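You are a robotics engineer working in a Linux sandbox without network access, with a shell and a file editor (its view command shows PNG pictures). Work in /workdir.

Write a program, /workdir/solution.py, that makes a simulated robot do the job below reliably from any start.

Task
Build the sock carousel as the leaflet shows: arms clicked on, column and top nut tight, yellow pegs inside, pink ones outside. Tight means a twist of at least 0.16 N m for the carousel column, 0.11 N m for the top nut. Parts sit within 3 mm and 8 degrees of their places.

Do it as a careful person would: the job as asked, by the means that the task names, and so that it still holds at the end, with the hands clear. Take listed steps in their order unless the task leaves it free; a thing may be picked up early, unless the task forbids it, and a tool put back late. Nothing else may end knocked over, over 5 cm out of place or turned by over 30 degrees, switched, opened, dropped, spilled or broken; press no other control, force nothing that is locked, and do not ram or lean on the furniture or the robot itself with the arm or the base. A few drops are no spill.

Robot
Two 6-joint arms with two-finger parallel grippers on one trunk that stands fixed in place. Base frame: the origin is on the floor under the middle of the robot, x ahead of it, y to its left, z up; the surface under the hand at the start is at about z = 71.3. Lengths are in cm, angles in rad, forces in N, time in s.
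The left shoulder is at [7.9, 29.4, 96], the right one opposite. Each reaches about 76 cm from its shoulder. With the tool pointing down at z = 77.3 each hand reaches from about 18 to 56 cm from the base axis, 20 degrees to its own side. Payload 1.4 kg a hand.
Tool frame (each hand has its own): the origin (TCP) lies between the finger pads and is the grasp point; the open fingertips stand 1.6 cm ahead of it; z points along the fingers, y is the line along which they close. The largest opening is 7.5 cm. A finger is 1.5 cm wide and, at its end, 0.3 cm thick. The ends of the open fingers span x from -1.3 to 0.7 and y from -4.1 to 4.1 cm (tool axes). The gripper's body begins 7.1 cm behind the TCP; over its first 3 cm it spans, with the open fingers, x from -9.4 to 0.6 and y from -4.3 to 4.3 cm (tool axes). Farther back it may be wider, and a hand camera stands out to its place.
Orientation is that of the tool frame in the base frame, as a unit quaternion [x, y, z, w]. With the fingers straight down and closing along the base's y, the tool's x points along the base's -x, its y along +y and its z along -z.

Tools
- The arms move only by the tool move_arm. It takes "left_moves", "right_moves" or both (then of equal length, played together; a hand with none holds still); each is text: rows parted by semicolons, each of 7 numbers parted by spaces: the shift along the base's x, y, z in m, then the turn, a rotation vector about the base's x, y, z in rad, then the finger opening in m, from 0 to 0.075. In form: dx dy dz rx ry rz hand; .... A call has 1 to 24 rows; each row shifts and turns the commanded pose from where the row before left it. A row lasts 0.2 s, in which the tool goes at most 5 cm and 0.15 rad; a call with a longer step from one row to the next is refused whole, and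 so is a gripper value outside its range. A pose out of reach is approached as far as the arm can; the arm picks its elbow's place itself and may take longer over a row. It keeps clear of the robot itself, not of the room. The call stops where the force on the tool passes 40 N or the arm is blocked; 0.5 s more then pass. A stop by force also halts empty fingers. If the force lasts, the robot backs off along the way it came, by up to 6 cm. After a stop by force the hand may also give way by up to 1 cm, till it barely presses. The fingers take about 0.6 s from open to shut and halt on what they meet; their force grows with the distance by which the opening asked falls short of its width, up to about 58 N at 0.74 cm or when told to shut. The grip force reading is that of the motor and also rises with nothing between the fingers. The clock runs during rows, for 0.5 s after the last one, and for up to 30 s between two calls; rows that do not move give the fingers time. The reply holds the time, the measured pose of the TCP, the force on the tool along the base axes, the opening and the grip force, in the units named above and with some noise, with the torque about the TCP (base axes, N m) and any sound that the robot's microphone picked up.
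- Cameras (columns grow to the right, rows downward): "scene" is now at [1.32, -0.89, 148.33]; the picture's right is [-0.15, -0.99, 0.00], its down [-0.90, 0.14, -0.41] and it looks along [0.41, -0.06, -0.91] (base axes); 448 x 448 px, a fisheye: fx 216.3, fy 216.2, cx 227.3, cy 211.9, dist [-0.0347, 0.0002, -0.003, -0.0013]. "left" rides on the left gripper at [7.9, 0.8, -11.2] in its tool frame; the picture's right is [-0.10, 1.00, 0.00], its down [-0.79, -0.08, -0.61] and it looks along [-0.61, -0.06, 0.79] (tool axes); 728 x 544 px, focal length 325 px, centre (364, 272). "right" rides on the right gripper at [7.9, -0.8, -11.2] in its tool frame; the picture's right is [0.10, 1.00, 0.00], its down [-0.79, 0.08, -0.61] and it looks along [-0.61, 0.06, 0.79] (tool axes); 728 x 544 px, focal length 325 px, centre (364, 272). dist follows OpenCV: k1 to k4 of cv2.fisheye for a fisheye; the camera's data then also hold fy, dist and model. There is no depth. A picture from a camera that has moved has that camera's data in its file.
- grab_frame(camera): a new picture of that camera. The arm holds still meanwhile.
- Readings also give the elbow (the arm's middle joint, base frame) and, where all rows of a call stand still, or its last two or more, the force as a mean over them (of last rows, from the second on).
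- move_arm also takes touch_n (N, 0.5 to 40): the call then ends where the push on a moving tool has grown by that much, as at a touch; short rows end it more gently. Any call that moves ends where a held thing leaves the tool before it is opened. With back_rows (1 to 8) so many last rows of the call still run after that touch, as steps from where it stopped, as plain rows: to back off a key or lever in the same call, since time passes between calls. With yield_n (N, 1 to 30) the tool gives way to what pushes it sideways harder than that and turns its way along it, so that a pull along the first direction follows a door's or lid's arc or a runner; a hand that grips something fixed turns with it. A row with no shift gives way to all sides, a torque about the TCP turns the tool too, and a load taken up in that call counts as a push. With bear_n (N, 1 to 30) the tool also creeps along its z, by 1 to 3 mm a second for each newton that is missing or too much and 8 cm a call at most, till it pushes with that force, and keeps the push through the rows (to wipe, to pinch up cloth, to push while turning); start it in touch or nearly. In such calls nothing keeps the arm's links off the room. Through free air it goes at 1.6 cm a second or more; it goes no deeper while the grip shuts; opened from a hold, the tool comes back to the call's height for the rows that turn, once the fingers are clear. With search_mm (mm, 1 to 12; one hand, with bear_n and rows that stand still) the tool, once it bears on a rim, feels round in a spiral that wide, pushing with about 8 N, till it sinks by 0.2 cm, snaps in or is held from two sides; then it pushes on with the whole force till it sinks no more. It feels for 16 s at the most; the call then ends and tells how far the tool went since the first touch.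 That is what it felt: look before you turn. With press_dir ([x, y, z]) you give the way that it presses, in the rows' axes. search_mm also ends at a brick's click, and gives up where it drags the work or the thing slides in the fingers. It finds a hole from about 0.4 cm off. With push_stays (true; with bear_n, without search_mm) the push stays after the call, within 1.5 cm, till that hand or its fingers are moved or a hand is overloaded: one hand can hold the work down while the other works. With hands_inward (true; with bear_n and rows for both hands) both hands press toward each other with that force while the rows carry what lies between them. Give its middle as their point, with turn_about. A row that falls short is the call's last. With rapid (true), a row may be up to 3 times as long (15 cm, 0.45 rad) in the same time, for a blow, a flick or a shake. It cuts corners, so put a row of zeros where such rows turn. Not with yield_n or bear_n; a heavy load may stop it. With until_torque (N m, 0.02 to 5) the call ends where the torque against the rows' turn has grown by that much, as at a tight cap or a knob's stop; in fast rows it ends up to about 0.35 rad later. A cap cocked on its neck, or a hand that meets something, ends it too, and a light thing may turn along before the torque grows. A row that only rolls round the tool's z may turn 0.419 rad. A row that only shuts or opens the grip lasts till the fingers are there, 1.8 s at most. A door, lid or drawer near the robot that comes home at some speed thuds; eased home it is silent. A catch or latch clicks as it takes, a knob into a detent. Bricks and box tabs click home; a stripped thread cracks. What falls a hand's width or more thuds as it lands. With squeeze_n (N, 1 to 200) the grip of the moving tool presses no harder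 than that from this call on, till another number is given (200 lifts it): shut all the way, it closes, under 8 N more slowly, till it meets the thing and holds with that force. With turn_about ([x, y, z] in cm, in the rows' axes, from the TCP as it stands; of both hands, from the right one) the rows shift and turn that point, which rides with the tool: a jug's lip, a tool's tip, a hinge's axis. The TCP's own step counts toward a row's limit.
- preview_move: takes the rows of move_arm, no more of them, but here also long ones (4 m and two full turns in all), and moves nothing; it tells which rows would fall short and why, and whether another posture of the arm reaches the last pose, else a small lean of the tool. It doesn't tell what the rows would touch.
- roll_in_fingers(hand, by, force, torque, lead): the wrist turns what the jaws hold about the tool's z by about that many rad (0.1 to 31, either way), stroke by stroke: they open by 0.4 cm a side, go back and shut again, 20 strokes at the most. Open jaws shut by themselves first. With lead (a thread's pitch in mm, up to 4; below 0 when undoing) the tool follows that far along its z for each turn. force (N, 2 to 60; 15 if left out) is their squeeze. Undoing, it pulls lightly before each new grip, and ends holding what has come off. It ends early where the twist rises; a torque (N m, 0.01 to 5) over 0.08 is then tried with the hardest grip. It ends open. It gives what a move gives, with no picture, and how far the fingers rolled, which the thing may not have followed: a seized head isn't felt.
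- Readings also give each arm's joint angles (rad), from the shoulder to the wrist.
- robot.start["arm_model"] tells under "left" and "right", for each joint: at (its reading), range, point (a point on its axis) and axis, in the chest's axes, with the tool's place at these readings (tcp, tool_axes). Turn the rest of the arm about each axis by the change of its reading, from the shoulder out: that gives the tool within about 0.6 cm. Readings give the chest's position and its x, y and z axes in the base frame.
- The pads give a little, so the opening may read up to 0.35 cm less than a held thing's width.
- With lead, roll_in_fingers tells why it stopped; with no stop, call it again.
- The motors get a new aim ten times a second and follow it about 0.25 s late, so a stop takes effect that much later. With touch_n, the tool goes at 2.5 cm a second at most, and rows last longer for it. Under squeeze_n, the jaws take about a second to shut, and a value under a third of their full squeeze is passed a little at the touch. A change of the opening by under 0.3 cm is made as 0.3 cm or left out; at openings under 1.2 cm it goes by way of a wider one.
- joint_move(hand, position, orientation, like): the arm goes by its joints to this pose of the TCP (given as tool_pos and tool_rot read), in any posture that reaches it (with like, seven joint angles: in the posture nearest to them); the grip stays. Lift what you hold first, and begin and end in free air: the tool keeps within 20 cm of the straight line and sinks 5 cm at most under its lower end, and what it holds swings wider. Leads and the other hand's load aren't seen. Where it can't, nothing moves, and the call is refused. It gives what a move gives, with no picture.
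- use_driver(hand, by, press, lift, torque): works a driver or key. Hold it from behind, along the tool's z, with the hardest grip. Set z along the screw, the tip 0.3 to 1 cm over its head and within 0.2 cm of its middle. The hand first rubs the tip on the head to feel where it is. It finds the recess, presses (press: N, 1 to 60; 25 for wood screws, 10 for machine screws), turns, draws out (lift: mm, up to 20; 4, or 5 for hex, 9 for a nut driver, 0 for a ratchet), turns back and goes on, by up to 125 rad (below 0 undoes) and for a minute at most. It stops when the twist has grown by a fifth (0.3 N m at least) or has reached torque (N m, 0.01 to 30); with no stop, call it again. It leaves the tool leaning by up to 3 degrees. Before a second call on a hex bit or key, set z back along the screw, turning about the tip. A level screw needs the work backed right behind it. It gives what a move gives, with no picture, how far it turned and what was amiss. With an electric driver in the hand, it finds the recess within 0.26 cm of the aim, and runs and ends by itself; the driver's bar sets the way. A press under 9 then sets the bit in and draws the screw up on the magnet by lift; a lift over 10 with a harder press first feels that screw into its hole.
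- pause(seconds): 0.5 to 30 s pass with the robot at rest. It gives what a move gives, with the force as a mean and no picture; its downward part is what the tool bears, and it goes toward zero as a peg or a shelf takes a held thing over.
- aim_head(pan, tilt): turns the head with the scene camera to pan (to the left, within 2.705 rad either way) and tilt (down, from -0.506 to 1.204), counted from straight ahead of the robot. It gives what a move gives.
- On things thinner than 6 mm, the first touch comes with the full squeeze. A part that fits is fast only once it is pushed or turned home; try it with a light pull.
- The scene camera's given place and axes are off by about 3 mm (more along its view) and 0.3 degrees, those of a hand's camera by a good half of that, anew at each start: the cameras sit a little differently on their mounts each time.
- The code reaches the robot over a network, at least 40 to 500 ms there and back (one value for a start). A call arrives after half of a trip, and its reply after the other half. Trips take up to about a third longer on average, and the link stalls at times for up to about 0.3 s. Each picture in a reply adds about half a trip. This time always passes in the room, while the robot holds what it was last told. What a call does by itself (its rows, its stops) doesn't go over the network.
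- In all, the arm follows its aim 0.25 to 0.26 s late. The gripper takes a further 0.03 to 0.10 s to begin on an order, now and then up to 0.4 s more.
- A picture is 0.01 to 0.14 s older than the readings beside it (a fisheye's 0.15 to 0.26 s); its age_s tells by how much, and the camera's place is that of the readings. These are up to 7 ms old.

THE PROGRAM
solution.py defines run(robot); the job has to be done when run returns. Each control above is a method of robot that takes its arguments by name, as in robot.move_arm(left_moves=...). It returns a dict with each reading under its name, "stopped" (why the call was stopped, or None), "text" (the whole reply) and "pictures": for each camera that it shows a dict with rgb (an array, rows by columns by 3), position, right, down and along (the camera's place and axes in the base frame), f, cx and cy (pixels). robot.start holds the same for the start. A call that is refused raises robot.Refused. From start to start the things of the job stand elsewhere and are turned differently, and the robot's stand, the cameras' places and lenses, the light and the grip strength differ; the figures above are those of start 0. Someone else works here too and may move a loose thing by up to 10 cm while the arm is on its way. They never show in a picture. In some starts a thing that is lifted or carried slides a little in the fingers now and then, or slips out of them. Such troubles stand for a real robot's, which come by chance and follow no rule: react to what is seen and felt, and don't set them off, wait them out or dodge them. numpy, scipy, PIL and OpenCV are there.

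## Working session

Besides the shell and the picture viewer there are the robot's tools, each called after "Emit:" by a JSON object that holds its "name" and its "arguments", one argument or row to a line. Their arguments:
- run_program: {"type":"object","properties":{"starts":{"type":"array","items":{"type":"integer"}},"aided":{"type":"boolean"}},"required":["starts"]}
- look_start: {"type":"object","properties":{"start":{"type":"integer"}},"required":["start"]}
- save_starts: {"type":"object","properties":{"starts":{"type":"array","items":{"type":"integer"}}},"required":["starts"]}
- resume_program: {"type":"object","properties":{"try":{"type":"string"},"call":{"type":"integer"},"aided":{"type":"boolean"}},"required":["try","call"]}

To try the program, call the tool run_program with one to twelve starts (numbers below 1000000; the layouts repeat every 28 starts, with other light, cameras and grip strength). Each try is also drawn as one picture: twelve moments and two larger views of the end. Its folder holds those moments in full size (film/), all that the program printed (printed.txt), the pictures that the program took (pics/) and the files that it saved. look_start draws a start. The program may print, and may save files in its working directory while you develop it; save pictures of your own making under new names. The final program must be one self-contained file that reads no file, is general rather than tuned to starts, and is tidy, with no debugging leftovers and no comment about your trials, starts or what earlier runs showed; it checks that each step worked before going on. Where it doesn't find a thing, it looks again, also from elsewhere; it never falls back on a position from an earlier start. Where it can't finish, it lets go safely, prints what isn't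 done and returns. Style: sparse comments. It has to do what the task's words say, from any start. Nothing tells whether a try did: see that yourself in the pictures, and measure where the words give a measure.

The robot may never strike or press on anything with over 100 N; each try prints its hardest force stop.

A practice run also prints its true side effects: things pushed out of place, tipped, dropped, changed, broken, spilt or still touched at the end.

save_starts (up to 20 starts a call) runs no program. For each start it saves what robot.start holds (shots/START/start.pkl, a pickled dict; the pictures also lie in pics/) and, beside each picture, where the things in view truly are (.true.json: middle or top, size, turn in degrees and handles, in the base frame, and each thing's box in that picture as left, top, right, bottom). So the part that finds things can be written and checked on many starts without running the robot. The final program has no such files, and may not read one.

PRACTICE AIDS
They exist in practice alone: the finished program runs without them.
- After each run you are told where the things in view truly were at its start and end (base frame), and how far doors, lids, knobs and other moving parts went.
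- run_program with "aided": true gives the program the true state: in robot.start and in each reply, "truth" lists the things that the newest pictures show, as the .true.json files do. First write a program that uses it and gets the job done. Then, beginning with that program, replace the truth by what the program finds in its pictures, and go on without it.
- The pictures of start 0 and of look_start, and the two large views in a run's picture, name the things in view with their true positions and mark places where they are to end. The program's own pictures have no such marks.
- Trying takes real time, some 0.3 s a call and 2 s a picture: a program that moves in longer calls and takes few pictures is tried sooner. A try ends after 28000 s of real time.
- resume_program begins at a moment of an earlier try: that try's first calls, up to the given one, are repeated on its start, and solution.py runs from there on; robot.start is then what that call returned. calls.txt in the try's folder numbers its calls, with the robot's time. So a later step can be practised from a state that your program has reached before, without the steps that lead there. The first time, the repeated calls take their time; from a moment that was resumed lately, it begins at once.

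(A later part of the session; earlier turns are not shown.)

```bash
cd /workdir; cat dev/src/f_hand.py dev/src/g_job.py
```

```text
# ---------------------------------------------------------------- moving a hand

WIDE = 7.5
FRICTION = np.array([0.0075, 0.019, 0.011, 0.0095, 0.0125, 0.0125])
STIFFNESS = np.array([70, 70, 60, 10, 10, 10])
PLAY = np.array([0.003, 0.003, 0.002, 0.002, 0.003, 0.003])
SCATTER = np.array([0.0018, 0.004, 0.0035, 0.003, 0.002, 0.0015])
JOINT_SETS = np.array(list(np.ndindex((2,) * 6)))[1:]


def jacobian(joints):
    """How each joint moves the tool, in cm and rad."""
    frames = chain(joints)
    axes = np.stack([frame[..., :3, :3] @ axis for frame, axis in zip(frames, AXES)], -2)
    arms = np.stack([frames[-1][..., :3, 3] - frame[..., :3, 3] for frame in frames[:-1]], -2)
    return np.swapaxes(np.concatenate([np.cross(axes, arms), axes], -1), -1, -2)


def bend(joints, force):
    """The lead with which the soft joints make the tool press with this force."""
    return np.asarray(force) / 100 @ jacobian(joints)[..., :3, :] / STIFFNESS


@dataclass
class Load:
    """A part in the fingers; seat is its pose in the tool frame."""
    kind: Kind
    seat: np.ndarray
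    width: float
    move: Move

    @property
    def points(self):
        return carry(self.seat, cloud(self.kind.shape, 0.8))


class Hand(Linkage):
    """One arm in motion. Its joints stop short of their aim, so the aim runs ahead by a lead for each direction."""

    def __init__(self, robot, name):
        super().__init__(name, robot.start)
        self.robot, self.told, self.anchored, self.heard = robot, WIDE, False, ''
        self.reading, self.gears = np.zeros(6), np.zeros(6)
        self.load, self.last_held = None, np.full(3, -100.0)
        self.note(robot.start)
        self.aim = self.reading
        self.leads = np.array([-FRICTION, FRICTION])

    def note(self, reply):
        self.reply = reply
        self.heard += str(reply.get('heard') or '')
        self.read(self.from_reading(reply[self.name + '_joint angles']), read_pose(reply, self.name))
        self.width = reply[self.name + '_gripper_width']
        self.force = np.array(reply.get(self.name + '_mean force', reply[self.name + '_wrist_force']))
        self.torque = np.array(reply[self.name + '_torque'])
        if self.load:
            self.last_held = self.here[:3, 3]

    def read(self, joints, tool):
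        """Joins the rounded readings of the joints and of the tool, and follows the play in the gears."""
        scale = np.array([1 / 0.006] * 3 + [1 / 0.0006] * 3)
        rows = np.vstack([jacobian(joints) * scale[:, None], np.eye(6) / 0.0006])
        joints = joints + np.linalg.lstsq(rows, np.r_[gap(tool, self.read_tool(joints)) * scale, np.zeros(6)], None)[0]
        self.gears, self.reading = (self.gears + (joints - self.reading) / PLAY).clip(-1, 1), joints

    @property
    def joints(self):
        return self.reading + self.errors[24:] * self.gears

    @property
    def here(self):
        return self.tool(self.joints)

    def look(self):
        shot = self.robot.grab_frame(camera=self.name)['pictures'][self.name]
        self.read(self.reading, camera_pose(shot) @ inverse(self.mount))
        return self.develop(shot)

    def develop(self, shot):
        camera = self.here @ self.lens()
        grey = shot['rgb'][470:530, 280:460].reshape(-1, 3).mean(0)
        picture = Picture(shot['rgb'], camera, shot['f'], (shot['cx'] - 0.5, shot['cy'] - 0.5), grey)
        picture.view = View(self, self.reading, self.gears, camera)
        picture.cover_hand(self.here, self.width)
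        return picture

    def send(self, aims, opening=None, **options):
        """Plays the aims as rows; tells whether all of them ran."""
        self.told = self.told if opening is None else min(opening, WIDE)
        stops = np.vstack([self.aim, aims])
        tools = self.read_tool(stops)
        steps = gap(tools[1:], tools[:-1])
        counts = np.maximum(length(steps[:, :3]) / 4.5, length(steps[:, 3:]) / 0.14)
        counts = (counts / (3 if options.get('rapid') else 1)).astype(int) + 1
        aims = np.vstack([np.linspace(a, b, count + 1)[1:] for a, b, count in zip(stops, stops[1:], counts)])
        for first in range(0, len(aims), 24):
            batch = np.vstack([self.aim, aims[first:first + 24]])
            tools = self.read_tool(batch)
            rows = gap(tools[1:], tools[:-1]) * [0.01, 0.01, 0.01, 1, 1, 1]
            text = '; '.join(' '.join('%.6f' % value for value in (*row, self.told / 100)) for row in rows)
            self.aim = batch[-1]
            self.note(self.robot.move_arm(**{self.name + '_moves': text}, **options))
            if self.reply['stopped']:
                self.aim, self.anchored = self.reading, False
                return False
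        return True

    def lead_along(self, path, slack=0.0015):
        aims, aim, at = [], self.joints + (self.aim - self.joints).clip(*self.leads), self.joints
        for stop in path:
            moves = np.abs(stop - at) > slack
            aim = np.where(moves, stop + np.where(stop > at, self.leads[1], self.leads[0]), aim)
            at = np.where(moves, stop, at)
            aims.append(aim)
        return np.array(aims)

    def follow(self, path, push=0.0, opening=None, **options):
        """Takes the tool along a path of joints, pressing down with push; the fingers move first."""
        aims = np.clip(self.lead_along(path) + bend(path, -push * Z), self.low, self.high)
        if opening is not None and abs(min(opening, WIDE) - self.told) > 0.05:
            aims = np.vstack([self.aim, aims])
        return self.send(aims, opening, **options)

    def paced(self, start, end, pace):
        tools = self.read_tool(np.linspace(start, end, 9))
        steps = gap(tools[1:], tools[:-1])
        count = 8 * max(length(steps[:, :3]).max() / pace, length(steps[:, 3:]).max() / (0.03 * pace + 0.005))
        return np.linspace(start, end, int(count) + 2)[1:]

    def swing(self, *stops, pace=4.0, **options):
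        stops = [self.joints, *stops]
        return self.follow(np.vstack([self.paced(a, b, pace) for a, b in zip(stops, stops[1:])]), **options)

    def line(self, target, pace):
        """Joints that take the tool straight toward target, as far as the arm reaches."""
        start = self.tool(self.joints)
        step = gap(target, start)
        count = int(max(length(step[:3]) / pace, length(step[3:]) / 0.12)) + 1
        path = self.joints_for(nudge(start, np.outer(np.arange(count + 1) / count, step)))
        path = path[np.cumprod(self.leeway(path) > -0.02) > 0]
        return path[1:] if len(path) > 1 else self.joints[None]

    def slide(self, target, pace=1.5, **options):
        return self.follow(self.line(target, pace), **options)

    def stay(self, rows, opening=None, **options):
        return self.send(np.tile(self.aim, (rows, 1)), opening, **options)

    def step_to(self, goal, least=0.0015):
        """A short step in free air, from which the leads are learnt. No aim stays where its joint is about to slip."""
        start = self.joints
        way, moved = (goal > start).astype(int), np.flatnonzero(np.abs(goal - start) > least)
        aims = self.lead_along(np.vstack([self.paced(start, goal, 0.8), goal, goal]), least)
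        rest = goal + (aims[-1] - goal).clip(*(self.leads + np.outer([0.4, -0.4], FRICTION)))
        if not self.send(np.vstack([aims, rest]).clip(self.low, self.high)):
            raise Trouble('the %s hand has met something' % self.name)
        self.leads[way[moved], moved] += 0.6 * (goal - self.joints)[moved]
        self.leads = self.leads.clip(np.outer([-2, 0], FRICTION) - 0.008, np.outer([0, 2], FRICTION) + 0.008)

    def settle(self, target, within=0.1, tries=4):
        goal = self.line(target, 2.0)[-1]
        for _ in range(tries):
            miss = gap(self.tool(goal), self.here)
            if length(miss[:3]) + 4 * length(miss[3:]) > within + 0.02:
                self.step_to(goal)

    def slopes(self, tip):
        """How each joint moves a frame that rides on the tool."""
        return lever(self.here[:3, :3] @ tip[:3, 3]) @ both(self.base(self.errors)[:3, :3]) @ jacobian(self.joints)

    def miss(self, tip, rim, hover, slack):
        """How far tip is from hovering over rim so that the shoulder alone lowers it in, in units of slack."""
        way = self.slopes(tip)[:3, 1] / self.slopes(tip)[2, 1]
        weight = both(rim[:3, :3]).T / np.array(slack)[:, None]
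        weight[:2, 2] -= weight[:2, :2] @ way[:2]
        return weight @ gap(shifted(rim, hover * way), self.here @ tip), weight @ self.slopes(tip)

    def trim(self, *aim, tries=4):
        """Takes out the miss with those joints that do it most exactly."""
        for _ in range(tries):
            miss, slopes = self.miss(*aim)
            if length(miss) < 0.8:
                break
            steps = np.linalg.pinv(slopes * JOINT_SETS[:, None]) @ miss
            left = ((steps @ slopes.T - miss) ** 2).sum(1) + JOINT_SETS @ (length(slopes.T) * SCATTER) ** 2
            self.step_to(self.joints + steps[left.argmin()], 1e-4)

    def dip(self, tip, depth):
        """Lowers tip by the shoulder alone."""
        self.follow(self.joints - np.outer([0.5, 1, 1], depth / self.slopes(tip)[2, 1] * np.eye(6)[1]))

    def wiggle(self, size):
        """Circles the wrist's aim, which shakes a part down a chamfer."""
        turns = yaws(9, 4.5 * PI)
        self.send(np.vstack([self.aim + size * np.outer(np.cos(turns), np.eye(6)[3]) + size * np.outer(np.sin(turns), np.eye(6)[4]),
                             self.aim]))

    def points(self, opening=0.0):
        return hand_points(max(self.width, opening), self.load and self.load.points)

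    def holds(self):
        return bool(self.load) and -0.5 < self.width - self.load.width < 0.35

    def check_load(self):
        if not self.holds():
            raise Trouble('the %s is not held properly' % self.load.kind.name)

    def anchor(self):
        """Makes the aim known again after the robot has moved it by itself."""
        tool = self.read_tool(self.reading)
        self.aim, self.anchored = self.reading, True
        self.note(self.robot.joint_move(hand=self.name, position=list(tool[:3, 3]), like=list(self.to_reading(self.aim)),
                                        orientation=list(Rotation.from_matrix(tool[:3, :3]).as_quat())))


# ---------------------------------------------------------------- the job

def tool_pose(at, facing, tilt=0.0, roll=0.0):
    """Fingers down, leaning their tips by tilt toward the heading facing, and rolled about themselves."""
    return pose(at) @ about(Z, facing) @ about(Y, PI - tilt) @ about(Z, roll)


PARKED = np.array([-1.2, -0.15, 1.8, 1.49, 0, 0])


class Workplace:
    def __init__(self, robot):
        self.robot, self.random = robot, np.random.default_rng(1)
        self.hands = [Hand(robot, name) for name in ('left', 'right')]
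        self.carousel, self.doubt = None, 0
        for hand in self.hands:
            hand.anchor()
            hand.swing(np.r_[hand.aim[0], PARKED[1:]], self.parking(hand))
        robot.aim_head(pan=-0.15, tilt=0.95)
        self.room = Room(self.overview())
        self.ground = Heights.ground(self.room, self.hands)
        self.map = Map(self.room, self.hands)

    def overview(self):
        plan = plan_view(self.robot.grab_frame(camera='scene')['pictures']['scene'])
        plan.view = View(None, None, None, plan.camera)
        return plan

    def loose(self, kind):
        return kind.count - (self.carousel.count(kind) if self.carousel else 0)

    @staticmethod
    def parking(hand):
        return PARKED * [hand.side, 1, 1, 1, 1, 1]

    def heights(self, *without):
        bodies = [(part.kind.shape, part.frame) for part in self.map.parts if part not in without]
        return Heights(self.ground, bodies + (self.carousel.bodies() if self.carousel else []))

    def route(self, hand, goal, points, heights):
        """Stops on a free way to goal: straight if it can be, else over higher or drawn-in postures."""
        def clear(a, b):
            path = hand.paced(a, b, 1.5)
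            need = np.full(len(path), 2.0)
            need[:4], need[-4:] = min(2.0, ends.get(id(a), 2.0)), min(2.0, ends.get(id(b), 2.0))
            return (heights.arm_clearance(hand, path, points) >= np.maximum(need, MARGINS[0])).all()

        def above(joints):
            lifted = [hand.joints_for(shifted(hand.tool(joints), rise * Z)) for rise in (4, 9, 15)]
            raised = [joints - [0, bend, 0, 0, 0, 0] for bend in (0.15, 0.35)]
            drawn = [np.r_[joints[0], lift, 1.55, 1.3, 0, joints[5]] for lift in (0.1, -0.3)]
            return [joints] + [stop for stop in lifted + raised + drawn if hand.leeway(stop) > 0.02 and clear(joints, stop)]
        start = hand.joints.copy()
        ends = {id(joints): float(heights.arm_clearance(hand, joints[None], points)[0]) for joints in (start, goal)}
        if clear(start, goal):
            return [goal]
        pairs = [(a, b) for b in above(goal) for a in above(start)]
        for a, b in sorted(pairs, key=lambda ab: length(ab[0] - start) + length(ab[0] - ab[1]) + length(ab[1] - goal)):
            if clear(a, b):
                return [stop for stop in (a, b) if stop is not start and stop is not goal] + [goal]
        return None

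    def park(self, hands):
        for hand in hands:
            if np.abs(hand.aim - self.parking(hand)).max() > 0.15:
                self.go(hand, self.parking(hand))
            hand.anchored = False

    def travel(self, hand, goal, opening=None):
        self.park([other for other in self.hands if other is not hand])
        self.go(hand, goal, opening)

    def go(self, hand, goal, opening=None):
        if hand.leeway(goal) < -0.02:
            raise Trouble('the %s arm does not reach so far' % hand.name)
        if not hand.anchored:
            hand.anchor()
        stops = self.route(hand, goal, hand.points(opening or 0), self.heights())
        if stops is None:
            raise Trouble('no free way for the %s arm' % hand.name)
        if not hand.swing(*stops, opening=opening):
            raise Trouble('the %s arm was stopped: %s' % (hand.name, hand.reply['stopped']))

    def take_in(self, picture, slack):
        scene = picture.covered(self.carousel.bodies(), 0.2) if self.carousel else picture
        self.map.absorb(scene, detect(scene, self.room, slack, [kind for kind in KINDS if self.loose(kind)]), slack)
        self.map.adjust()
        self.map.prune(self.loose)
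        return scene

    def scan(self, hand):
        known = sum(view.arm is hand and len(view.notes) > 1 for view in self.map.views)
        return self.take_in(hand.look(), 1.0 if known < 2 else 0.6 if known < 5 else 0.25)

    def viewpoints(self, hand, spots, weights, size):
        """Free postures that look toward these spots, and which of the spots each one shows."""
        rng = self.random
        aims = rng.choice(spots, size, p=weights / weights.sum()) + rng.normal(size=(size, 3)) * [4, 4, 0]
        tools = (tool_pose(aims, heading(aims - hand.shoulder[:3, 3]), rng.uniform(-0.15, 0.95, size))
                 @ about(X, rng.normal(0, 0.25, size)) @ about(Z, rng.uniform(-1.7, 1.7, size))
                 @ pose(np.outer(rng.uniform(11, 20, size), -Z)))
        joints = hand.joints_for(tools)
        joints = joints[(hand.leeway(joints) > 0.06) & (tools[:, 2, 3] > TABLE + 10)]
        joints = joints[self.heights().arm_clearance(hand, joints + [0, 0.06, 0, 0, 0, 0], hand_points(WIDE)) >= 2]
        local = carry(inverse(hand.camera(joints, 0.0, hand.errors)), spots)
        across, down = (local[..., k] / np.maximum(local[..., 2], 0.1) for k in (0, 1))
        return joints, (np.abs(across) < 0.9) & (down > -0.7) & (down < -0.05) & (local[..., 2] < 33)

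    def survey(self, hand, count):
        """Looks at the table from varied postures, chosen to show many parts and to tell the arm's errors apart."""
        looks = np.array([part.looks for part in self.map.parts], float)
        joints, shows = self.viewpoints(hand, np.array([part.middle for part in self.map.parts]), 1 + 0 * looks, 1500)
        trials = hand.errors + np.vstack([np.zeros(len(ERROR_SPREAD)), np.diag(ERROR_SPREAD) * 1e-3])
        cameras = hand.camera(joints[:, None], 0.0, trials)
        slopes = gap(cameras[:, 1:], cameras[:, :1]) * 1e3 * [1, 1, 1, 25, 25, 25] / 0.15
        slopes *= (np.minimum(shows.sum(1), 4)[:, None, None] / 4) ** 2
        known, chosen = np.eye(len(ERROR_SPREAD)), []
        for _ in range(count):
            gain = np.linalg.slogdet(np.eye(6) + np.swapaxes(slopes, 1, 2) @ np.linalg.inv(known) @ slopes)[1]
            best = np.argmax(gain + shows @ (1.5 / (1 + looks) ** 2))
            known, looks = known + slopes[best] @ slopes[best].T, looks + shows[best]
            chosen.append(best)
        for step in range(count):
            best = min(chosen, key=lambda k: -shows[k].sum() if step < 2 else length(joints[k] - hand.aim))
            chosen.remove(best)
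            self.travel(hand, joints[best])
            self.scan(hand)

    def search(self, kind, count, looks):
        """Looks round the table until so many parts of this kind are known, first where the head sees their colour."""
        if len(self.map.sure(kind)) >= count:
            return True
        self.park(self.hands)
        plan = self.take_in(self.overview(), 0.3)
        plan = plan.covered([(part.kind.shape, part.frame) for part in self.map.parts if part.looks and part.merit > 0.5], 0.7)
        spots = box_points((10, -85, TABLE + 1), (85, 45, TABLE + 1), 2.5)
        spots = spots[self.room.holds(spots, 0.5)]
        colour = cv2.blur(np.float32(plan.masks[kind.colour] & plan.free & ~plan.draw(self.room.leaflet, self.room.frame)), (17, 17))
        weights = 0.004 + colour[tuple(plan.project(spots).astype(int).clip(0, plan.size - 1).T[::-1])]
        for hand in self.hands:
            weights += 0.03 * np.exp(-(length((spots - hand.last_held)[:, :2]) / 12) ** 2)
        for _ in range(looks):
            options = [(hand, *view) for hand in self.hands for view in zip(*self.viewpoints(hand, spots, weights, 300))]
            hand, joints, shows = max(options, key=lambda option: option[2] @ weights)
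            self.travel(hand, joints)
            self.scan(hand)
            weights[shows] *= 0.35
            trace('search', kind.name, len(self.map.sure(kind)), count)
            if len(self.map.sure(kind)) >= count:
                return True
        return False

    @staticmethod
    def access(hand, frames, grips, heights, picking):
        """For each grip, the cost of the best of these part poses (inf if none can be served), and that pose."""
        tools = (frames[:, None] @ grips.frames).reshape(-1, 4, 4)
        ways = -6 * tools[:, :3, 2] if picking else np.tile(4 * Z, (len(tools), 1))
        joints = hand.joints_for(shifted(tools[:, None], ways[:, None] * np.array([[0], [0.25], [0.6], [1]])))
        leeway = hand.leeway(joints).min(1).reshape(len(frames), -1)
        joints = joints.reshape(*leeway.shape, 4, 6)
        guess = 0.04 / np.maximum(leeway, 1e-3) + 0.1 * np.nan_to_num(joints[..., 0, 4:] ** 2).sum(-1)
        guess[leeway < 0.015] = np.inf
        costs = np.full(len(grips.widths), np.inf)
        chosen = np.zeros(len(costs), int)
        for k, width in enumerate(grips.widths):
            points = hand_points(min(width + (1.8 if picking else 1.1), WIDE))
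            order = np.argsort(guess[:, k])[:np.isfinite(guess[:, k]).sum()]
            order = order[heights.clearance(carry(tools.reshape(*leeway.shape, 4, 4)[order, k], points)) > 0]
            for batch in np.array_split(order, len(order) // 6 + 1):
                if len(batch) and guess[batch[0], k] + 0.15 < costs[k]:
                    room = heights.arm_clearance(hand, joints[batch, k], points).min(1)
                    total = np.where(room > 0, guess[batch, k] + 0.3 / (room + 0.05), np.inf)
                    if total.min() < costs[k]:
                        costs[k], chosen[k] = total.min(), batch[total.argmin()]
        return costs, frames[chosen]

    def free_spots(self, heights, radius):
        """Places on the table with room round them, those in easy reach of both arms first."""
        room = cv2.distanceTransform(np.uint8(heights.top <= TABLE), cv2.DIST_L2, 5)[::5, ::5] * heights.STEP
        spots = np.c_[np.argwhere(room > -1) * 5 * heights.STEP + heights.CORNER, np.full(room.size, TABLE)]
        reach = np.array([length((spots - hand.shoulder[:3, 3])[:, :2]) for hand in self.hands])
        score = np.minimum(room.ravel(), radius + 4) - 0.2 * np.abs(reach.min(0) - 36) - 0.1 * reach.max(0)
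        score[(room.ravel() < radius + 0.5) | (reach.min(0) > 56) | ~self.room.holds(spots, radius + 1.5)] = -np.inf
        chosen = []
        while np.isfinite(score.max()) and len(chosen) < 14:
            chosen.append(spots[score.argmax()])
            score[length(spots - chosen[-1]) < 5] = -np.inf
        return chosen

    def stages(self, kind, here, heights):
        """Poses in which a part can be set down on the way."""
        spots = self.free_spots(heights, 2.5) + [here] * bool(self.room.holds(here, 3))
        shape = cloud(kind.shape, 0.8)
        for spot in spots:
            for rest, turns, _ in kind.rests[:2]:
                upright = rest[2, 2] > 0.9
                for yaw in yaws(1 if upright and kind in (COLUMN, HUB, NUT) else 12, 2 * PI)[:6 if upright and kind.fold == 2 else 12]:
                    frame = lying_at(kind, rest, yaw, spot)
                    points = carry(frame, shape)
                    if heights.clearance(points + 0.2 * Z) >= 1 and self.room.holds(points, 1.5).all():
                        yield frame

    def direct(self, part, ends):
        """The moves that take a part straight to one of the ends, which are moves without a source."""
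        heights, sources = self.heights(part), variants(part.kind, part.frame)
        for hand in self.hands:
            own = [end for end in ends if end.hand is hand]
            if own:
                grips = sum((end.grip for end in own[1:]), own[0].grip)
                for end, cost, source in zip(own, *self.access(hand, sources, grips, heights, True)):
                    if np.isfinite(cost):
                        yield replace(end, cost=end.cost + cost, part=part, source=source)

    def holds_on(self, part, heights):
        """For each hand, the best grips that it can take on a part where it lies, with their costs and sources."""
        grips = GRIPS[part.kind] + SPARE_GRIPS[part.kind]
        for hand in self.hands:
            costs, sources = self.access(hand, variants(part.kind, part.frame), grips, heights, True)
            order = np.argsort(costs + grips.costs)[:min(8, np.isfinite(costs).sum())]
            if len(order):
                yield hand, grips[order], (costs + grips.costs)[order], sources[order]

    def detours(self, part, onward):
        """Moves that set a part down elsewhere; onward gives the cost of going on from a pose."""
        kind, heights = part.kind, self.heights(part)
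        holds = list(self.holds_on(part, heights))
        stages = list(self.stages(kind, part.middle, heights)) if holds else []
        moves = []
        for index in self.random.permutation(len(stages))[:150]:
            options = []
            for hand, grips, costs, sources in holds:
                down, targets = self.access(hand, variants(kind, stages[index]), grips, heights, False)
                k = np.argmin(costs + down)
                options.append(Move(DETOUR + costs[k] + down[k], part, hand, grips[[k]], sources[k], targets[k]))
            move = min(options, key=lambda option: option.cost)
            if np.isfinite(move.cost):
                moves.append(replace(move, cost=move.cost + onward(move.target)))
            if sum(move.cost < FAR for move in moves) >= 10:
                break
        return moves

    def clearings(self, part):
        """Moves that take a neighbour out of the way of a part that cannot be gripped."""
        near = [other for other in self.map.parts if other is not part and other.kind in GRIPS
                and length(other.middle - part.middle) < 16]
        near.sort(key=lambda other: length(other.middle - part.middle))
        for blockers in [[other] for other in near] + [near[:count] for count in range(2, len(near) + 1)]:
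            if list(self.holds_on(part, self.heights(part, *blockers))):
                for other in blockers:
                    moves = self.detours(other, lambda frame: FAR * (length(frame[:3, 3] - part.middle) < 15))
                    if moves:
                        return moves
        return []


DETOUR, SPIN, FAR = 2.0, 1.2, 30.0
```

```bash
cd /workdir; cat dev/src/h_build.py
```

```text
# ---------------------------------------------------------------- the carousel

HUB_SEAT, NUT_SEAT = FOOT_TOP + COLLAR_TOP, FOOT_TOP + SPINDLE_TOP
ARM_SLOTS = about(Z, yaws(4, 2 * PI)) @ pose([PIN_RADIUS - PIN_HOLE, 0, HUB_TOP])
SAG = 0.065


@dataclass
class Fitting:
    """slots: where the parts of a kind belong, on the foot or on the hub. lip: the part's point that leads in.
    entry: its way from the first touch to the seat. slack: how far it may miss then. rest: where it is let go."""
    slots: np.ndarray
    lip: tuple
    entry: float
    slack: tuple
    rest: float


ROUND_SLACK = (0.08, 0.08, 0.3, 0.04, 0.04, 1)
FITTINGS = {COLUMN: Fitting(pose([FOOT_TOP * Z]), (0, 0, 0), STUD_TOP - FOOT_TOP, ROUND_SLACK, 0.4),
            HUB: Fitting(pose([HUB_SEAT * Z]), (0, 0, 0), COLUMN_TOP - COLLAR_TOP, ROUND_SLACK, 0),
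            ARM: Fitting(ARM_SLOTS, (PIN_HOLE, 0, 0), PIN_TOP - HUB_TOP, (0.055, 0.07, 0.3, 0.04, 0.04, 0.06), 0),
            NUT: Fitting(pose([NUT_SEAT * Z]), (0, 0, 0), COLUMN_TOP - SPINDLE_TOP, ROUND_SLACK, 0.6),
            **{kind: Fitting(ARM_SLOTS @ pose([PEG_HOLES[colour], 0, ARM_TOP - PEG_NECK]), (0, 0, 0), PEG_NECK,
                             (0.15, 0.04, 0.3, 0.05, 0.06, 0.06), 0) for colour, kind in PEGS.items()}}
ON_HUB = (ARM, *PEGS.values())


class Carousel:
    """What has been built. filled lists kinds with their slots' numbers; the hub spins and rocks on its spindle."""

    def __init__(self, place):
        self.frame, self.filled = pose([*place[:2], TABLE]), []
        self.spun = np.eye(4)
        self.update()

    def update(self):
        self.stem, self.rotor = Shape().add(FOOT.shape, UPRIGHT), Shape().add(DISC, UPRIGHT).add(PINS, UPRIGHT)
        for kind, index in self.filled:
            if kind in (COLUMN, ARM, NUT):
                (self.rotor if kind is ARM else self.stem).add(kind.shape, FITTINGS[kind].slots[index])

    def count(self, kind):
        return (kind is FOOT) + sum(other is kind for other, _ in self.filled)

    @property
    def hub(self):
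        return self.frame @ pose(HUB_SEAT * Z) @ self.spun

    def slot(self, kind, index):
        return (self.hub if kind in ON_HUB else self.frame) @ FITTINGS[kind].slots[index]

    def pegs(self):
        return [(kind.shape, self.slot(kind, index)) for kind, index in self.filled if kind in PEGS.values()]

    def bodies(self):
        return [(self.stem, self.frame)] + [(self.rotor, self.hub)] * self.count(HUB) + self.pegs()

    def rockings(self):
        """The hub as it was, level, and sagging to its heavy side."""
        level = about(Z, heading(self.spun[:3, 0]))
        heavy = sum((ARM_SLOTS[index, :3, 0] for kind, index in self.filled if kind is ARM), np.zeros(3))
        sagging = level @ pose(1.6 * SAG * Z, SAG * np.cross(Z, unit(heavy)))
        return [self.spun, level] + [sagging] * bool(length(heavy) > 0.5) if self.count(ARM) else [level]

    def find(self, picture, reach):
        """Takes the foot's rough place from its colour."""
        evidence = np.float32(picture.masks['teal'] & picture.free) + 0.45 * ~(picture.masks['table'] | picture.masks['teal'])
        middle = point(self.frame, FOOT.shape.middle)
        (score, shift), = match_outline(picture, FOOT, [self.frame], np.float32(evidence), reach * picture.focal / picture.depth(middle))
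        trace('find', score, shift)
        if score > 0.4:
            self.frame = shifted(self.frame, picture.cast(picture.project(middle) + shift, middle[2]) - middle)

    def fit_stem(self, picture):
        prior = stiffness([0.4, 0.4, 0.12, 0.006, 0.006, 0.01])
        return fit([picture.covered(self.bodies()[1:], 0.15)], self.stem, self.frame, prior, reaches=(8, 6, 4, 3, 2, 2))

    def locate(self, picture, turn=0.0):
        """Finds the foot and the hub, which may have spun by turn; gives both fits."""
        stem = self.fit_stem(picture)
        if stem.met < 0.5:
            twin = copy.copy(self)
            twin.find(picture, 3)
            stem = max(stem, twin.fit_stem(picture), key=lambda result: result.met)
        if stem.met < 0.35:
            raise Trouble('the carousel is not where it was')
        self.frame = pose([*stem.frame[:2, 3], TABLE])
        if not self.count(HUB):
            return stem, None
        seat, scene = stem.frame @ pose(HUB_SEAT * Z), picture.covered([(self.stem, stem.frame)], -0.02)
        turns = np.arange(-int(turn / 0.025), int(turn / 0.025) + 1) * 0.025
        trials = [(agreement(scene, self.rotor, seat @ about(Z, angle) @ rocking, 3) - 0.05 * min(abs(angle), 0.5),
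                   seat @ about(Z, angle) @ rocking) for rocking in self.rockings()[:3 if turn else 1] for angle in turns]
        scene = scene.covered([(shape, seat @ self.spun @ inverse(self.hub) @ frame) for shape, frame in self.pegs()]
                              * (turn < 0.3), 0.1)
        prior = stiffness([0.1, 0.1, 0.1, *[0.03 if self.count(ARM) else 0.003] * 2, 0.04 if turn else 0.012])
        rotor = max((fit([scene], self.rotor, frame, prior, nudge(frame, np.r_[seat[:3, 3] - frame[:3, 3], 0, 0, 0]),
                         (4, 3, 2, 2)) for _, frame in sorted(trials, key=lambda trial: -trial[0])[:4]),
                    key=lambda result: result.met)
        self.spun = inverse(seat) @ rotor.frame
        return stem, rotor

    def sight(self, picture, kind, index, turn=0.0):
        """A slot's pose as this picture has it."""
        stem, rotor = self.locate(picture, turn)
        LAST[:] = stem, rotor
        slot = FITTINGS[kind].slots[index]
        if kind not in PEGS.values():
            return (rotor if kind is ARM else stem).frame @ slot
        scene = picture.covered([(self.stem, stem.frame)] + self.pegs(), 0.1)
        arm = fit([scene], ARM.shape, rotor.frame @ ARM_SLOTS[index], stiffness([0.1] * 3 + [0.02] * 3), reaches=(3, 2, 2))
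        return arm.frame @ inverse(ARM_SLOTS[index]) @ slot


LAST = []


# ---------------------------------------------------------------- building

def regard_load(hand, picture):
    """Finds how the part sits in the fingers; it can slide and swivel between the pads."""
    load, pads = hand.load, hand.here @ pose(0.7 * Z)
    shape, centre = load.kind.shape, hand.here @ load.seat

    def fit_from(start):
        arm = lever(pads[:3, 3] - start[:3, 3])
        prior = arm.T @ stiffness([0.2, 0.06, 0.15, 0.02, 0.06, 0.02], pads[:3, :3]) @ arm
        return fit([picture], shape, start, prior, reaches=(7, 5, 4, 3, 2, 2))
    result = fit_from(centre)
    if result.met < 0.7:
        slips = [pads @ pose([0.3 * (x - 3), 0, 0.3 * (z - 3)], 0.1 * (turn - 3) * Y) @ inverse(pads) @ centre
                 for x, z, turn in np.ndindex(7, 7, 7)]
        slips.sort(key=lambda frame: -agreement(picture, shape, frame, 4))
        other = max(map(fit_from, slips[:5]), key=lambda option: option.met)
        result = other if other.met > result.met + 0.1 else result
    load.seat = inverse(hand.here) @ result.frame
    picture.cover(shape, result.frame, 0.1)
    return result


PECKS = [(0, 0), (0, 0), (1, 0), (-1, 0), (0, 0.7), (0, -0.7), (2, 0), (-2, 0), (1, 1), (-1, -1), (1, -1), (-1, 1),
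         (3, 0), (-3, 0)]
SWEEP = 1.8


@dataclass
class Thread:
    """knob: the height at which the part is turned; twist: the reading at which it is tight, joint friction included."""
    knob: float
    strokes: int
    twist: float


THREADS = {COLUMN: Thread(7.5, 7, 0.42), NUT: Thread(2.2, 12, 0.36)}


class Builder(Workplace):
    def confirm(self, picture, part):
        """The part's pose as this picture has it, or None if it is not where the map has it."""
        others = [(other.kind.shape, other.frame) for other in self.map.parts
                  if other is not part and length(other.middle - part.middle) < 15]
        scene = picture.covered([body for body in others if body[0].hides(
            carry(inverse(body[1]), carry(part.frame, part.kind.shape.corners)), point(inverse(body[1]), picture.eye)).any()], 0.05)
        sighting = judge(scene, part.kind, part.frame, 0, 0.25)
        inside = coverage(scene, part.kind, sighting.fit.frame)[1]
        trace('confirm', part.kind.name, sighting.fit.met, sighting.fit.count, inside, gap(sighting.frame, part.frame))
        return sighting.frame if sighting.fit.met > 0.45 and inside > 0.65 else None

    def pick(self, move):
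        hand, part, grip, width = move.hand, move.part, move.grip.frames[0], move.grip.widths[0]
        self.travel(hand, hand.joints_for(move.source @ grip @ pose(-6 * Z)), width + 1.9)
        picture = self.scan(hand)
        picture.camera = hand.here @ hand.lens()
        frame = self.confirm(picture, part) if part in self.map.parts else None
        if frame is None or not self.map.agrees(part, move.source, 0.4):
            part.merit *= 0.8
            raise Trouble('the %s is not where it was' % part.kind.name)
        tool = part.kind.like(frame, move.source) @ grip
        hand.settle(tool @ pose(-2.4 * Z), 0.3, 3)
        if not hand.slide(tool, 0.8):
            raise Trouble('something is in the way of the %s' % part.kind.name)
        hand.settle(tool, 0.3, 3)
        trace('pick miss', gap(tool, hand.here))
        hand.stay(1, 0, squeeze_n=200)
        self.map.parts.remove(part)
        step = gap(inverse(hand.here) @ tool, UPRIGHT) * [1, 0, 1, 0, 1, 0]
        hand.load = Load(part.kind, pose(step[:3], step[3:]) @ inverse(grip), width, move)
        hand.check_load()
        hand.slide(shifted(hand.here, 4 * Z))
        hand.check_load()

    def let_go(self, hand, way):
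        hand.stay(2, hand.load.width + 1.2)
        hand.load = None
        hand.slide(shifted(hand.here, 1.5 * unit(way)), 0.8)
        hand.slide(shifted(hand.here, way - 1.5 * unit(way)))

    def set_down(self, hand, target):
        kind, lean = hand.load.kind, hand.load.move.grip.leans[0]
        self.travel(hand, hand.joints_for(shifted(target, 3 * Z) @ inverse(hand.load.seat)))
        hand.check_load()
        regard_load(hand, hand.look())
        tool = target @ inverse(hand.load.seat)
        hand.settle(shifted(tool, 0.7 * Z), 0.15, 3)
        hand.slide(shifted(tool, -0.15 * Z), 0.4)
        frame = shifted(target, ((hand.here @ hand.load.seat)[:3, 3] - target[:3, 3]) * (X + Y))
        self.map.parts.append(Part(kind, frame, 0.7, looks=1, rest=frame))
        self.let_go(hand, -6 * hand.here[:3, 2] if abs(lean) > 1 else 5 * Z)
        self.scan(hand)

    def aim_load(self, hand, index, turn=0.0):
        """Looks at the load and the carousel; gives the pose of the load's slot."""
        hand.check_load()
        picture, kind = hand.look(), hand.load.kind
        held = regard_load(hand, picture)
        slot = self.carousel.sight(picture, kind, index, turn)
        debug(hand, picture, held, *LAST)
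        return kind.like(slot, held.frame)

    def enter(self, hand, index):
        """Lines the load up over its slot and dips it past the rim, a little to the side if it has met the rim."""
        load, fitting = hand.load, FITTINGS[hand.load.kind]
        lip, turn = pose(fitting.lip), 0.2
        for along, across in PECKS:
            for look in range(4):
                slot = self.aim_load(hand, index, turn * (look == 0))
                rim, tip = shifted(slot, fitting.entry * Z) @ lip, load.seat @ lip
                sight = unit((rim[:3, 3] - point(hand.here, hand.lens()[:3, 3])) * (X + Y))
                aim = tip, shifted(rim, 0.07 * (along * sight + across * np.cross(Z, sight))), 0.45, fitting.slack
                miss = hand.miss(*aim)[0]
                trace('   miss', miss)
                if look and length(miss) < 0.8 + 0.25 * look:
                    break
                if length(miss) > 4:
                    hand.settle(shifted(rim, 0.55 * Z) @ inverse(tip), 0.3, 2)
                hand.trim(*aim)
            hand.dip(tip, (hand.here @ tip)[2, 3] - rim[2, 3] + 0.85)
            sunk = rim[2, 3] - (hand.here @ tip)[2, 3]
            trace('dip', sunk, hand.force, near(hand.robot, load.kind.name.split()[-1], rim[:3, 3], 5))
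            if sunk > 0.4:
                return slot
            hand.slide(shifted(hand.here, 0.8 * Z), 0.5)
        raise Trouble('the %s does not go in' % load.kind.name)

    def click(self, hand, tool):
        """Presses harder and harder until the snap is heard."""
        joints = np.tile(hand.joints_for(tool), (2, 1))
        for push in (6, 12, 17, 22, 27, 32):
            if 'snap' in hand.heard or not hand.follow(joints, push):
                break
            trace('push', push, hand.force, hand.heard)
        hand.follow(joints)
        return 'snap' in hand.heard

    @staticmethod
    def press(hand, tool):
        """Pushes a peg down through its tight hole, no harder than it needs."""
        push = 6
        for _ in range(14):
            before = (hand.here - tool)[2, 3]
            hand.slide(shifted(tool, max(before - 1.2, -0.4) * Z), 0.5, push=push)
            after = (hand.here - tool)[2, 3]
            trace('press', push, after, hand.force)
            if before - after < 0.35:
                if after < -0.025 * push or push > 22:
                    break
                push += 3
        hand.follow(np.tile(hand.joints_for(shifted(tool, (max(after, 0) + 0.1) * Z)), (2, 1)))

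    def mount(self, move):
        hand, kind = move.hand, move.part.kind
        fitting, carousel = FITTINGS[kind], self.carousel
        self.travel(hand, hand.joints_for(shifted(move.target, (fitting.entry - fitting.rest + 1.8) * Z) @ inverse(hand.load.seat)))
        hand.heard = ''
        slot = self.enter(hand, move.index)
        tool = shifted(slot, fitting.rest * Z) @ inverse(hand.load.seat)
        if kind is ARM:
            if not self.click(hand, tool):
                raise Trouble('the arm does not click')
        elif kind in PEGS.values():
            self.press(hand, tool)
        else:
            hand.slide(tool, 0.6, push=2)
        trace('seated', gap(hand.here, tool), hand.force, near(hand.robot, kind.name.split()[-1], slot[:3, 3], 3))
        self.let_go(hand, 4.5 * Z)
        carousel.filled.append((kind, move.index))
        carousel.update()
        picture = hand.look()
        LAST[:] = carousel.locate(picture, PI / 4 if kind is HUB else 0.4)
        debug(hand, picture, None, *LAST)

    def screw(self, kind):
        """Turns the part down stroke by stroke, and tightens it once it stops."""
        carousel, thread, opening = self.carousel, THREADS[kind], GRIPS[kind].widths[0] + 2.8
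        hand = min(self.hands, key=lambda other: length(other.shoulder[:3, 3] - carousel.frame[:3, 3]))
        knob = FITTINGS[kind].slots[0] @ pose(thread.knob * Z)
        facing = heading(carousel.frame[:3, 3] - hand.shoulder[:3, 3])

        def come_over():
            self.travel(hand, hand.joints_for(tool_pose(point(carousel.frame @ knob, 5 * Z), facing, 0, -SWEEP)), opening)
            picture = hand.look()
            LAST[:] = carousel.locate(picture, PI / 4)
            debug(hand, picture, None, *LAST)
            tool = tool_pose((LAST[0].frame @ knob)[:3, 3], facing)
            hand.settle(shifted(tool, 2.5 * Z) @ about(Z, -SWEEP), 0.2, 2)
            return tool
        tool = come_over()
        for count in range(thread.strokes + 10):
            level = shifted(tool, (0.1 + FITTINGS[kind].rest * max(0, 1 - count / thread.strokes)) * Z)
            if self.stroke(hand, level, opening, kind):
                continue
            hand.slide(shifted(hand.here, 4 * Z))
            tool = come_over()
            if self.tighten(hand, tool, opening, thread.twist):
                self.tight.add(kind)
                hand.slide(shifted(hand.here, 5 * Z))
                return
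        raise Trouble('the %s does not get tight' % kind.name)

    @staticmethod
    def stroke(hand, tool, opening, kind):
        """Half a turn with a light grip; tells whether the part ran freely."""
        hand.slide(tool @ about(Z, -SWEEP))
        hand.stay(1, 0, squeeze_n=22)
        if hand.width < opening - 3.5:
            hand.stay(1, opening)
            raise Trouble('there is nothing to turn')
        rolls = np.linspace(-SWEEP, SWEEP, 15)[1:]
        free = hand.follow(hand.joints_for(tool @ about(Z, rolls)), 2, rapid=True, until_torque=0.11) and hand.torque[2] < 0.2
        trace('stroke', free, hand.joints[5], hand.torque, hand.force, hand.width, (hand.here - tool)[:3, 3], (hand.reply['stopped'] or '')[:70],
              tr(hand.robot, kind.name.split()[-1])[-1:])
        hand.stay(1, opening)
        if free:
            hand.follow(hand.joints_for(tool @ about(Z, rolls[::-1] - 0.25)), rapid=True)
        return free

    @staticmethod
    def tighten(hand, tool, opening, twist):
        """Winds the wrist up little by little with a firm grip, leaning on the part; tells whether it bore the twist."""
        start = tool @ about(Z, -SWEEP)
        hand.slide(start)
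        hand.settle(start, 0.2, 2)
        hand.stay(1, 0, squeeze_n=200)
        start, tight = hand.here, False
        for roll in np.arange(0, 0.5, 0.015):
            hand.follow(hand.joints_for(start @ about(Z, [roll, roll])), 8)
            trace('tighten', roll, hand.joints[5], hand.torque, hand.force, tr(hand.robot, 'column', 'nut', 'foot'), hand.heard)
            tight = hand.torque[2] > twist
            if tight or roll > 0.15 and hand.torque[2] < 0.17:
                break
        hand.follow(np.tile(hand.joints, (2, 1)) - 0.01 * np.eye(6)[5])
        hand.stay(2, opening)
        return tight

    def add(self, kind):
        if not self.search(kind, 1, 12):
            raise Trouble('the %s is not to be seen' % kind.name)
        move = self.choose(kind)
        for again in (True, True, False):
            if move.spin:
                trace('spin', move.spin)
                self.turn_hub(move.spin)
                move = self.choose(kind, again)
        trace('move', move.part.kind.name, move.cost, move.hand.name, move.grip.leans, move.grip.costs, move.index, move.part.middle)
        self.pick(move)
        if move.index is None:
            self.set_down(move.hand, move.target)
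        else:
            self.mount(move)

    def put_back(self, hand):
        """Sets the load down where it came from, or else on a free spot."""
        load, heights = hand.load, self.heights()
        source = load.move.source
        for frame in [source, *self.stages(load.kind, source[:3, 3], heights)]:
            cost, target = self.access(hand, variants(load.kind, frame), load.move.grip, heights, False)
            if np.isfinite(cost[0]) and heights.clearance(carry(frame, cloud(load.kind.shape, 0.8)) + 0.2 * Z) >= 0.3:
                return self.set_down(hand, target[0])
        raise Trouble('no room to put the %s down' % load.kind.name)

    def recover(self):
        """Empties the hands, lifts them clear and takes stock."""
        for hand in self.hands:
            kind, low = hand.load and hand.load.kind, self.heights().clearance(carry(hand.here, hand.points())) < 2
            if kind and not hand.holds():
                hand.stay(2, max(hand.width, hand.load.width) + 1.2)
                hand.load = None
            if low:
                hand.slide(shifted(hand.here, 4 * Z), 0.8)
            if hand.load:
                self.put_back(hand)
            elif kind:
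                self.scan(hand)
                self.search(kind, self.loose(kind), 5)

    def attempt(self, step, *arguments):
        """Tries a step until it goes through."""
        for self.doubt in range(8):
            try:
                if self.doubt:
                    self.recover()
                return step(*arguments)
            except (Trouble, self.robot.Refused) as trouble:
                print('Trying again:', trouble)
                trace('TROUBLE', trouble)
        raise Trouble('too many setbacks')

    def look_round(self):
        self.take_in(self.overview(), 0.3)
        for hand in self.hands:
            self.survey(hand, 8)
        for kind in KINDS[:-1]:
            self.search(kind, kind.count, 4)
        if not self.map.sure(FOOT):
            raise Trouble('the foot is not to be seen')
        foot = self.map.sure(FOOT)[0]
        self.map.parts.remove(foot)
        self.carousel, self.tight = Carousel(foot.middle), set()

    def build(self):
        if not self.carousel:
            self.attempt(self.look_round)
            checkpoint(self)
        for kind in FITTINGS:
            while self.loose(kind):
                self.attempt(self.add, kind)
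                checkpoint(self)
            if kind in THREADS and kind not in self.tight:
                self.attempt(self.screw, kind)
                checkpoint(self)
        self.park(self.hands)

    def endings(self, kind, spins):
        """For each hand and grip, the best way to hold a part at a free slot, with the hub spun by one of spins."""
        carousel, grips, best = self.carousel, GRIPS[kind], {}
        free = [index for index in range(kind.count) if (kind, index) not in carousel.filled]
        spun = carousel.spun
        for angle in spins:
            carousel.spun = about(Z, angle) @ spun
            heights = self.heights()
            goals = np.array([variants(kind, shifted(carousel.slot(kind, index), FITTINGS[kind].rest * Z)) for index in free])
            for hand in self.hands:
                costs, targets = self.access(hand, goals.reshape(-1, 4, 4), grips, heights, False)
                costs += grips.costs + (SPIN + 0.2 * abs(angle)) * bool(angle) + self.doubt * self.random.random(len(costs))
                for k in np.flatnonzero(np.isfinite(costs)):
                    index = free[length(goals[:, 0, :3, 3] - targets[k][:3, 3]).argmin()]
                    if (hand, k) not in best or costs[k] < best[hand, k].cost:
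                        best[hand, k] = Move(costs[k], None, hand, grips[[k]], None, targets[k], index, angle)
        carousel.spun = spun
        return list(best.values())

    def choose(self, kind, may_spin=True):
        """The next move toward fitting a part of this kind: straight, else by a new grip, else by clearing room."""
        may_spin = may_spin and kind in ON_HUB and self.carousel.count(ARM)
        ends = self.endings(kind, wrap(yaws(12, 2 * PI)) if may_spin else [0.0])
        if not ends:
            raise Trouble('no hand can put the %s in its place' % kind.name)
        parts = self.map.sure(kind)[:self.loose(kind)]
        moves = [move for part in parts for move in self.direct(part, ends)]
        if min((move.cost for move in moves), default=FAR) > DETOUR + 2.5 + self.doubt:
            for part in parts:
                others = [other for other in self.map.parts if other is not part]

                def onward(frame):
                    kept, self.map.parts = self.map.parts, others
                    cost = min((move.cost for move in self.direct(replace(part, frame=frame), ends)), default=FAR)
                    self.map.parts = kept
                    return cost
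                moves += self.detours(part, onward)
        for part in parts:
            moves = moves or self.clearings(part)
        if not moves:
            raise Trouble('no hand can take hold of the %s' % kind.name)
        return min(moves, key=lambda move: move.cost)

    def turn_hub(self, angle):
        """Leads an arm round between the open fingers, by as much of angle as a hand can."""
        carousel, heights, options = self.carousel, self.heights(), []
        surroundings = Heights(self.ground)
        turns = carousel.frame @ about(Z, np.linspace(0, angle, 13)) @ inverse(carousel.frame)
        for hand, (kind, index) in product(self.hands, carousel.filled):
            if kind is ARM:
                frame = carousel.slot(ARM, index)
                for cost, grip in zip(self.access(hand, frame[None], STRADDLES, heights, False)[0] + STRADDLES.costs, STRADDLES.frames):
                    joints = hand.joints_for(shifted(turns[:, None] @ frame @ grip, np.outer([0, 4], Z)))
                    steps = np.cumprod(surroundings.arm_clearance(hand, joints, hand_points(3.5)).min(1) >= 1).sum()
                    options.append((cost - 0.5 * steps, steps, hand, index, grip))
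        cost, steps, hand, index, grip = min(options, key=lambda option: option[0])
        if not np.isfinite(cost) or steps < 3:
            raise Trouble('no hand can turn the hub')
        self.travel(hand, hand.joints_for(shifted(carousel.slot(ARM, index) @ grip, 4 * Z)), 3.5)
        tool = self.aim_at(hand, ARM, index, 0.2) @ grip
        hand.settle(shifted(tool, 2.5 * Z), 0.3, 2)
        hand.slide(tool)
        angle *= (steps - 1) / 12
        arc = carousel.frame @ about(Z, np.linspace(0, angle, int(abs(angle) / 0.1) + 2)) @ inverse(carousel.frame) @ tool
        joints = hand.joints_for(arc)
        hand.follow(joints[np.cumprod(hand.leeway(joints) > -0.02) > 0])
        carousel.spun = about(Z, angle) @ carousel.spun
        hand.slide(shifted(hand.here, 4 * Z))
        self.aim_at(hand, ARM, index, 0.4)

    def aim_at(self, hand, kind, index, turn):
        picture = hand.look()
        slot = self.carousel.sight(picture, kind, index, turn)
        debug(hand, picture, None, *LAST)
        return slot
```

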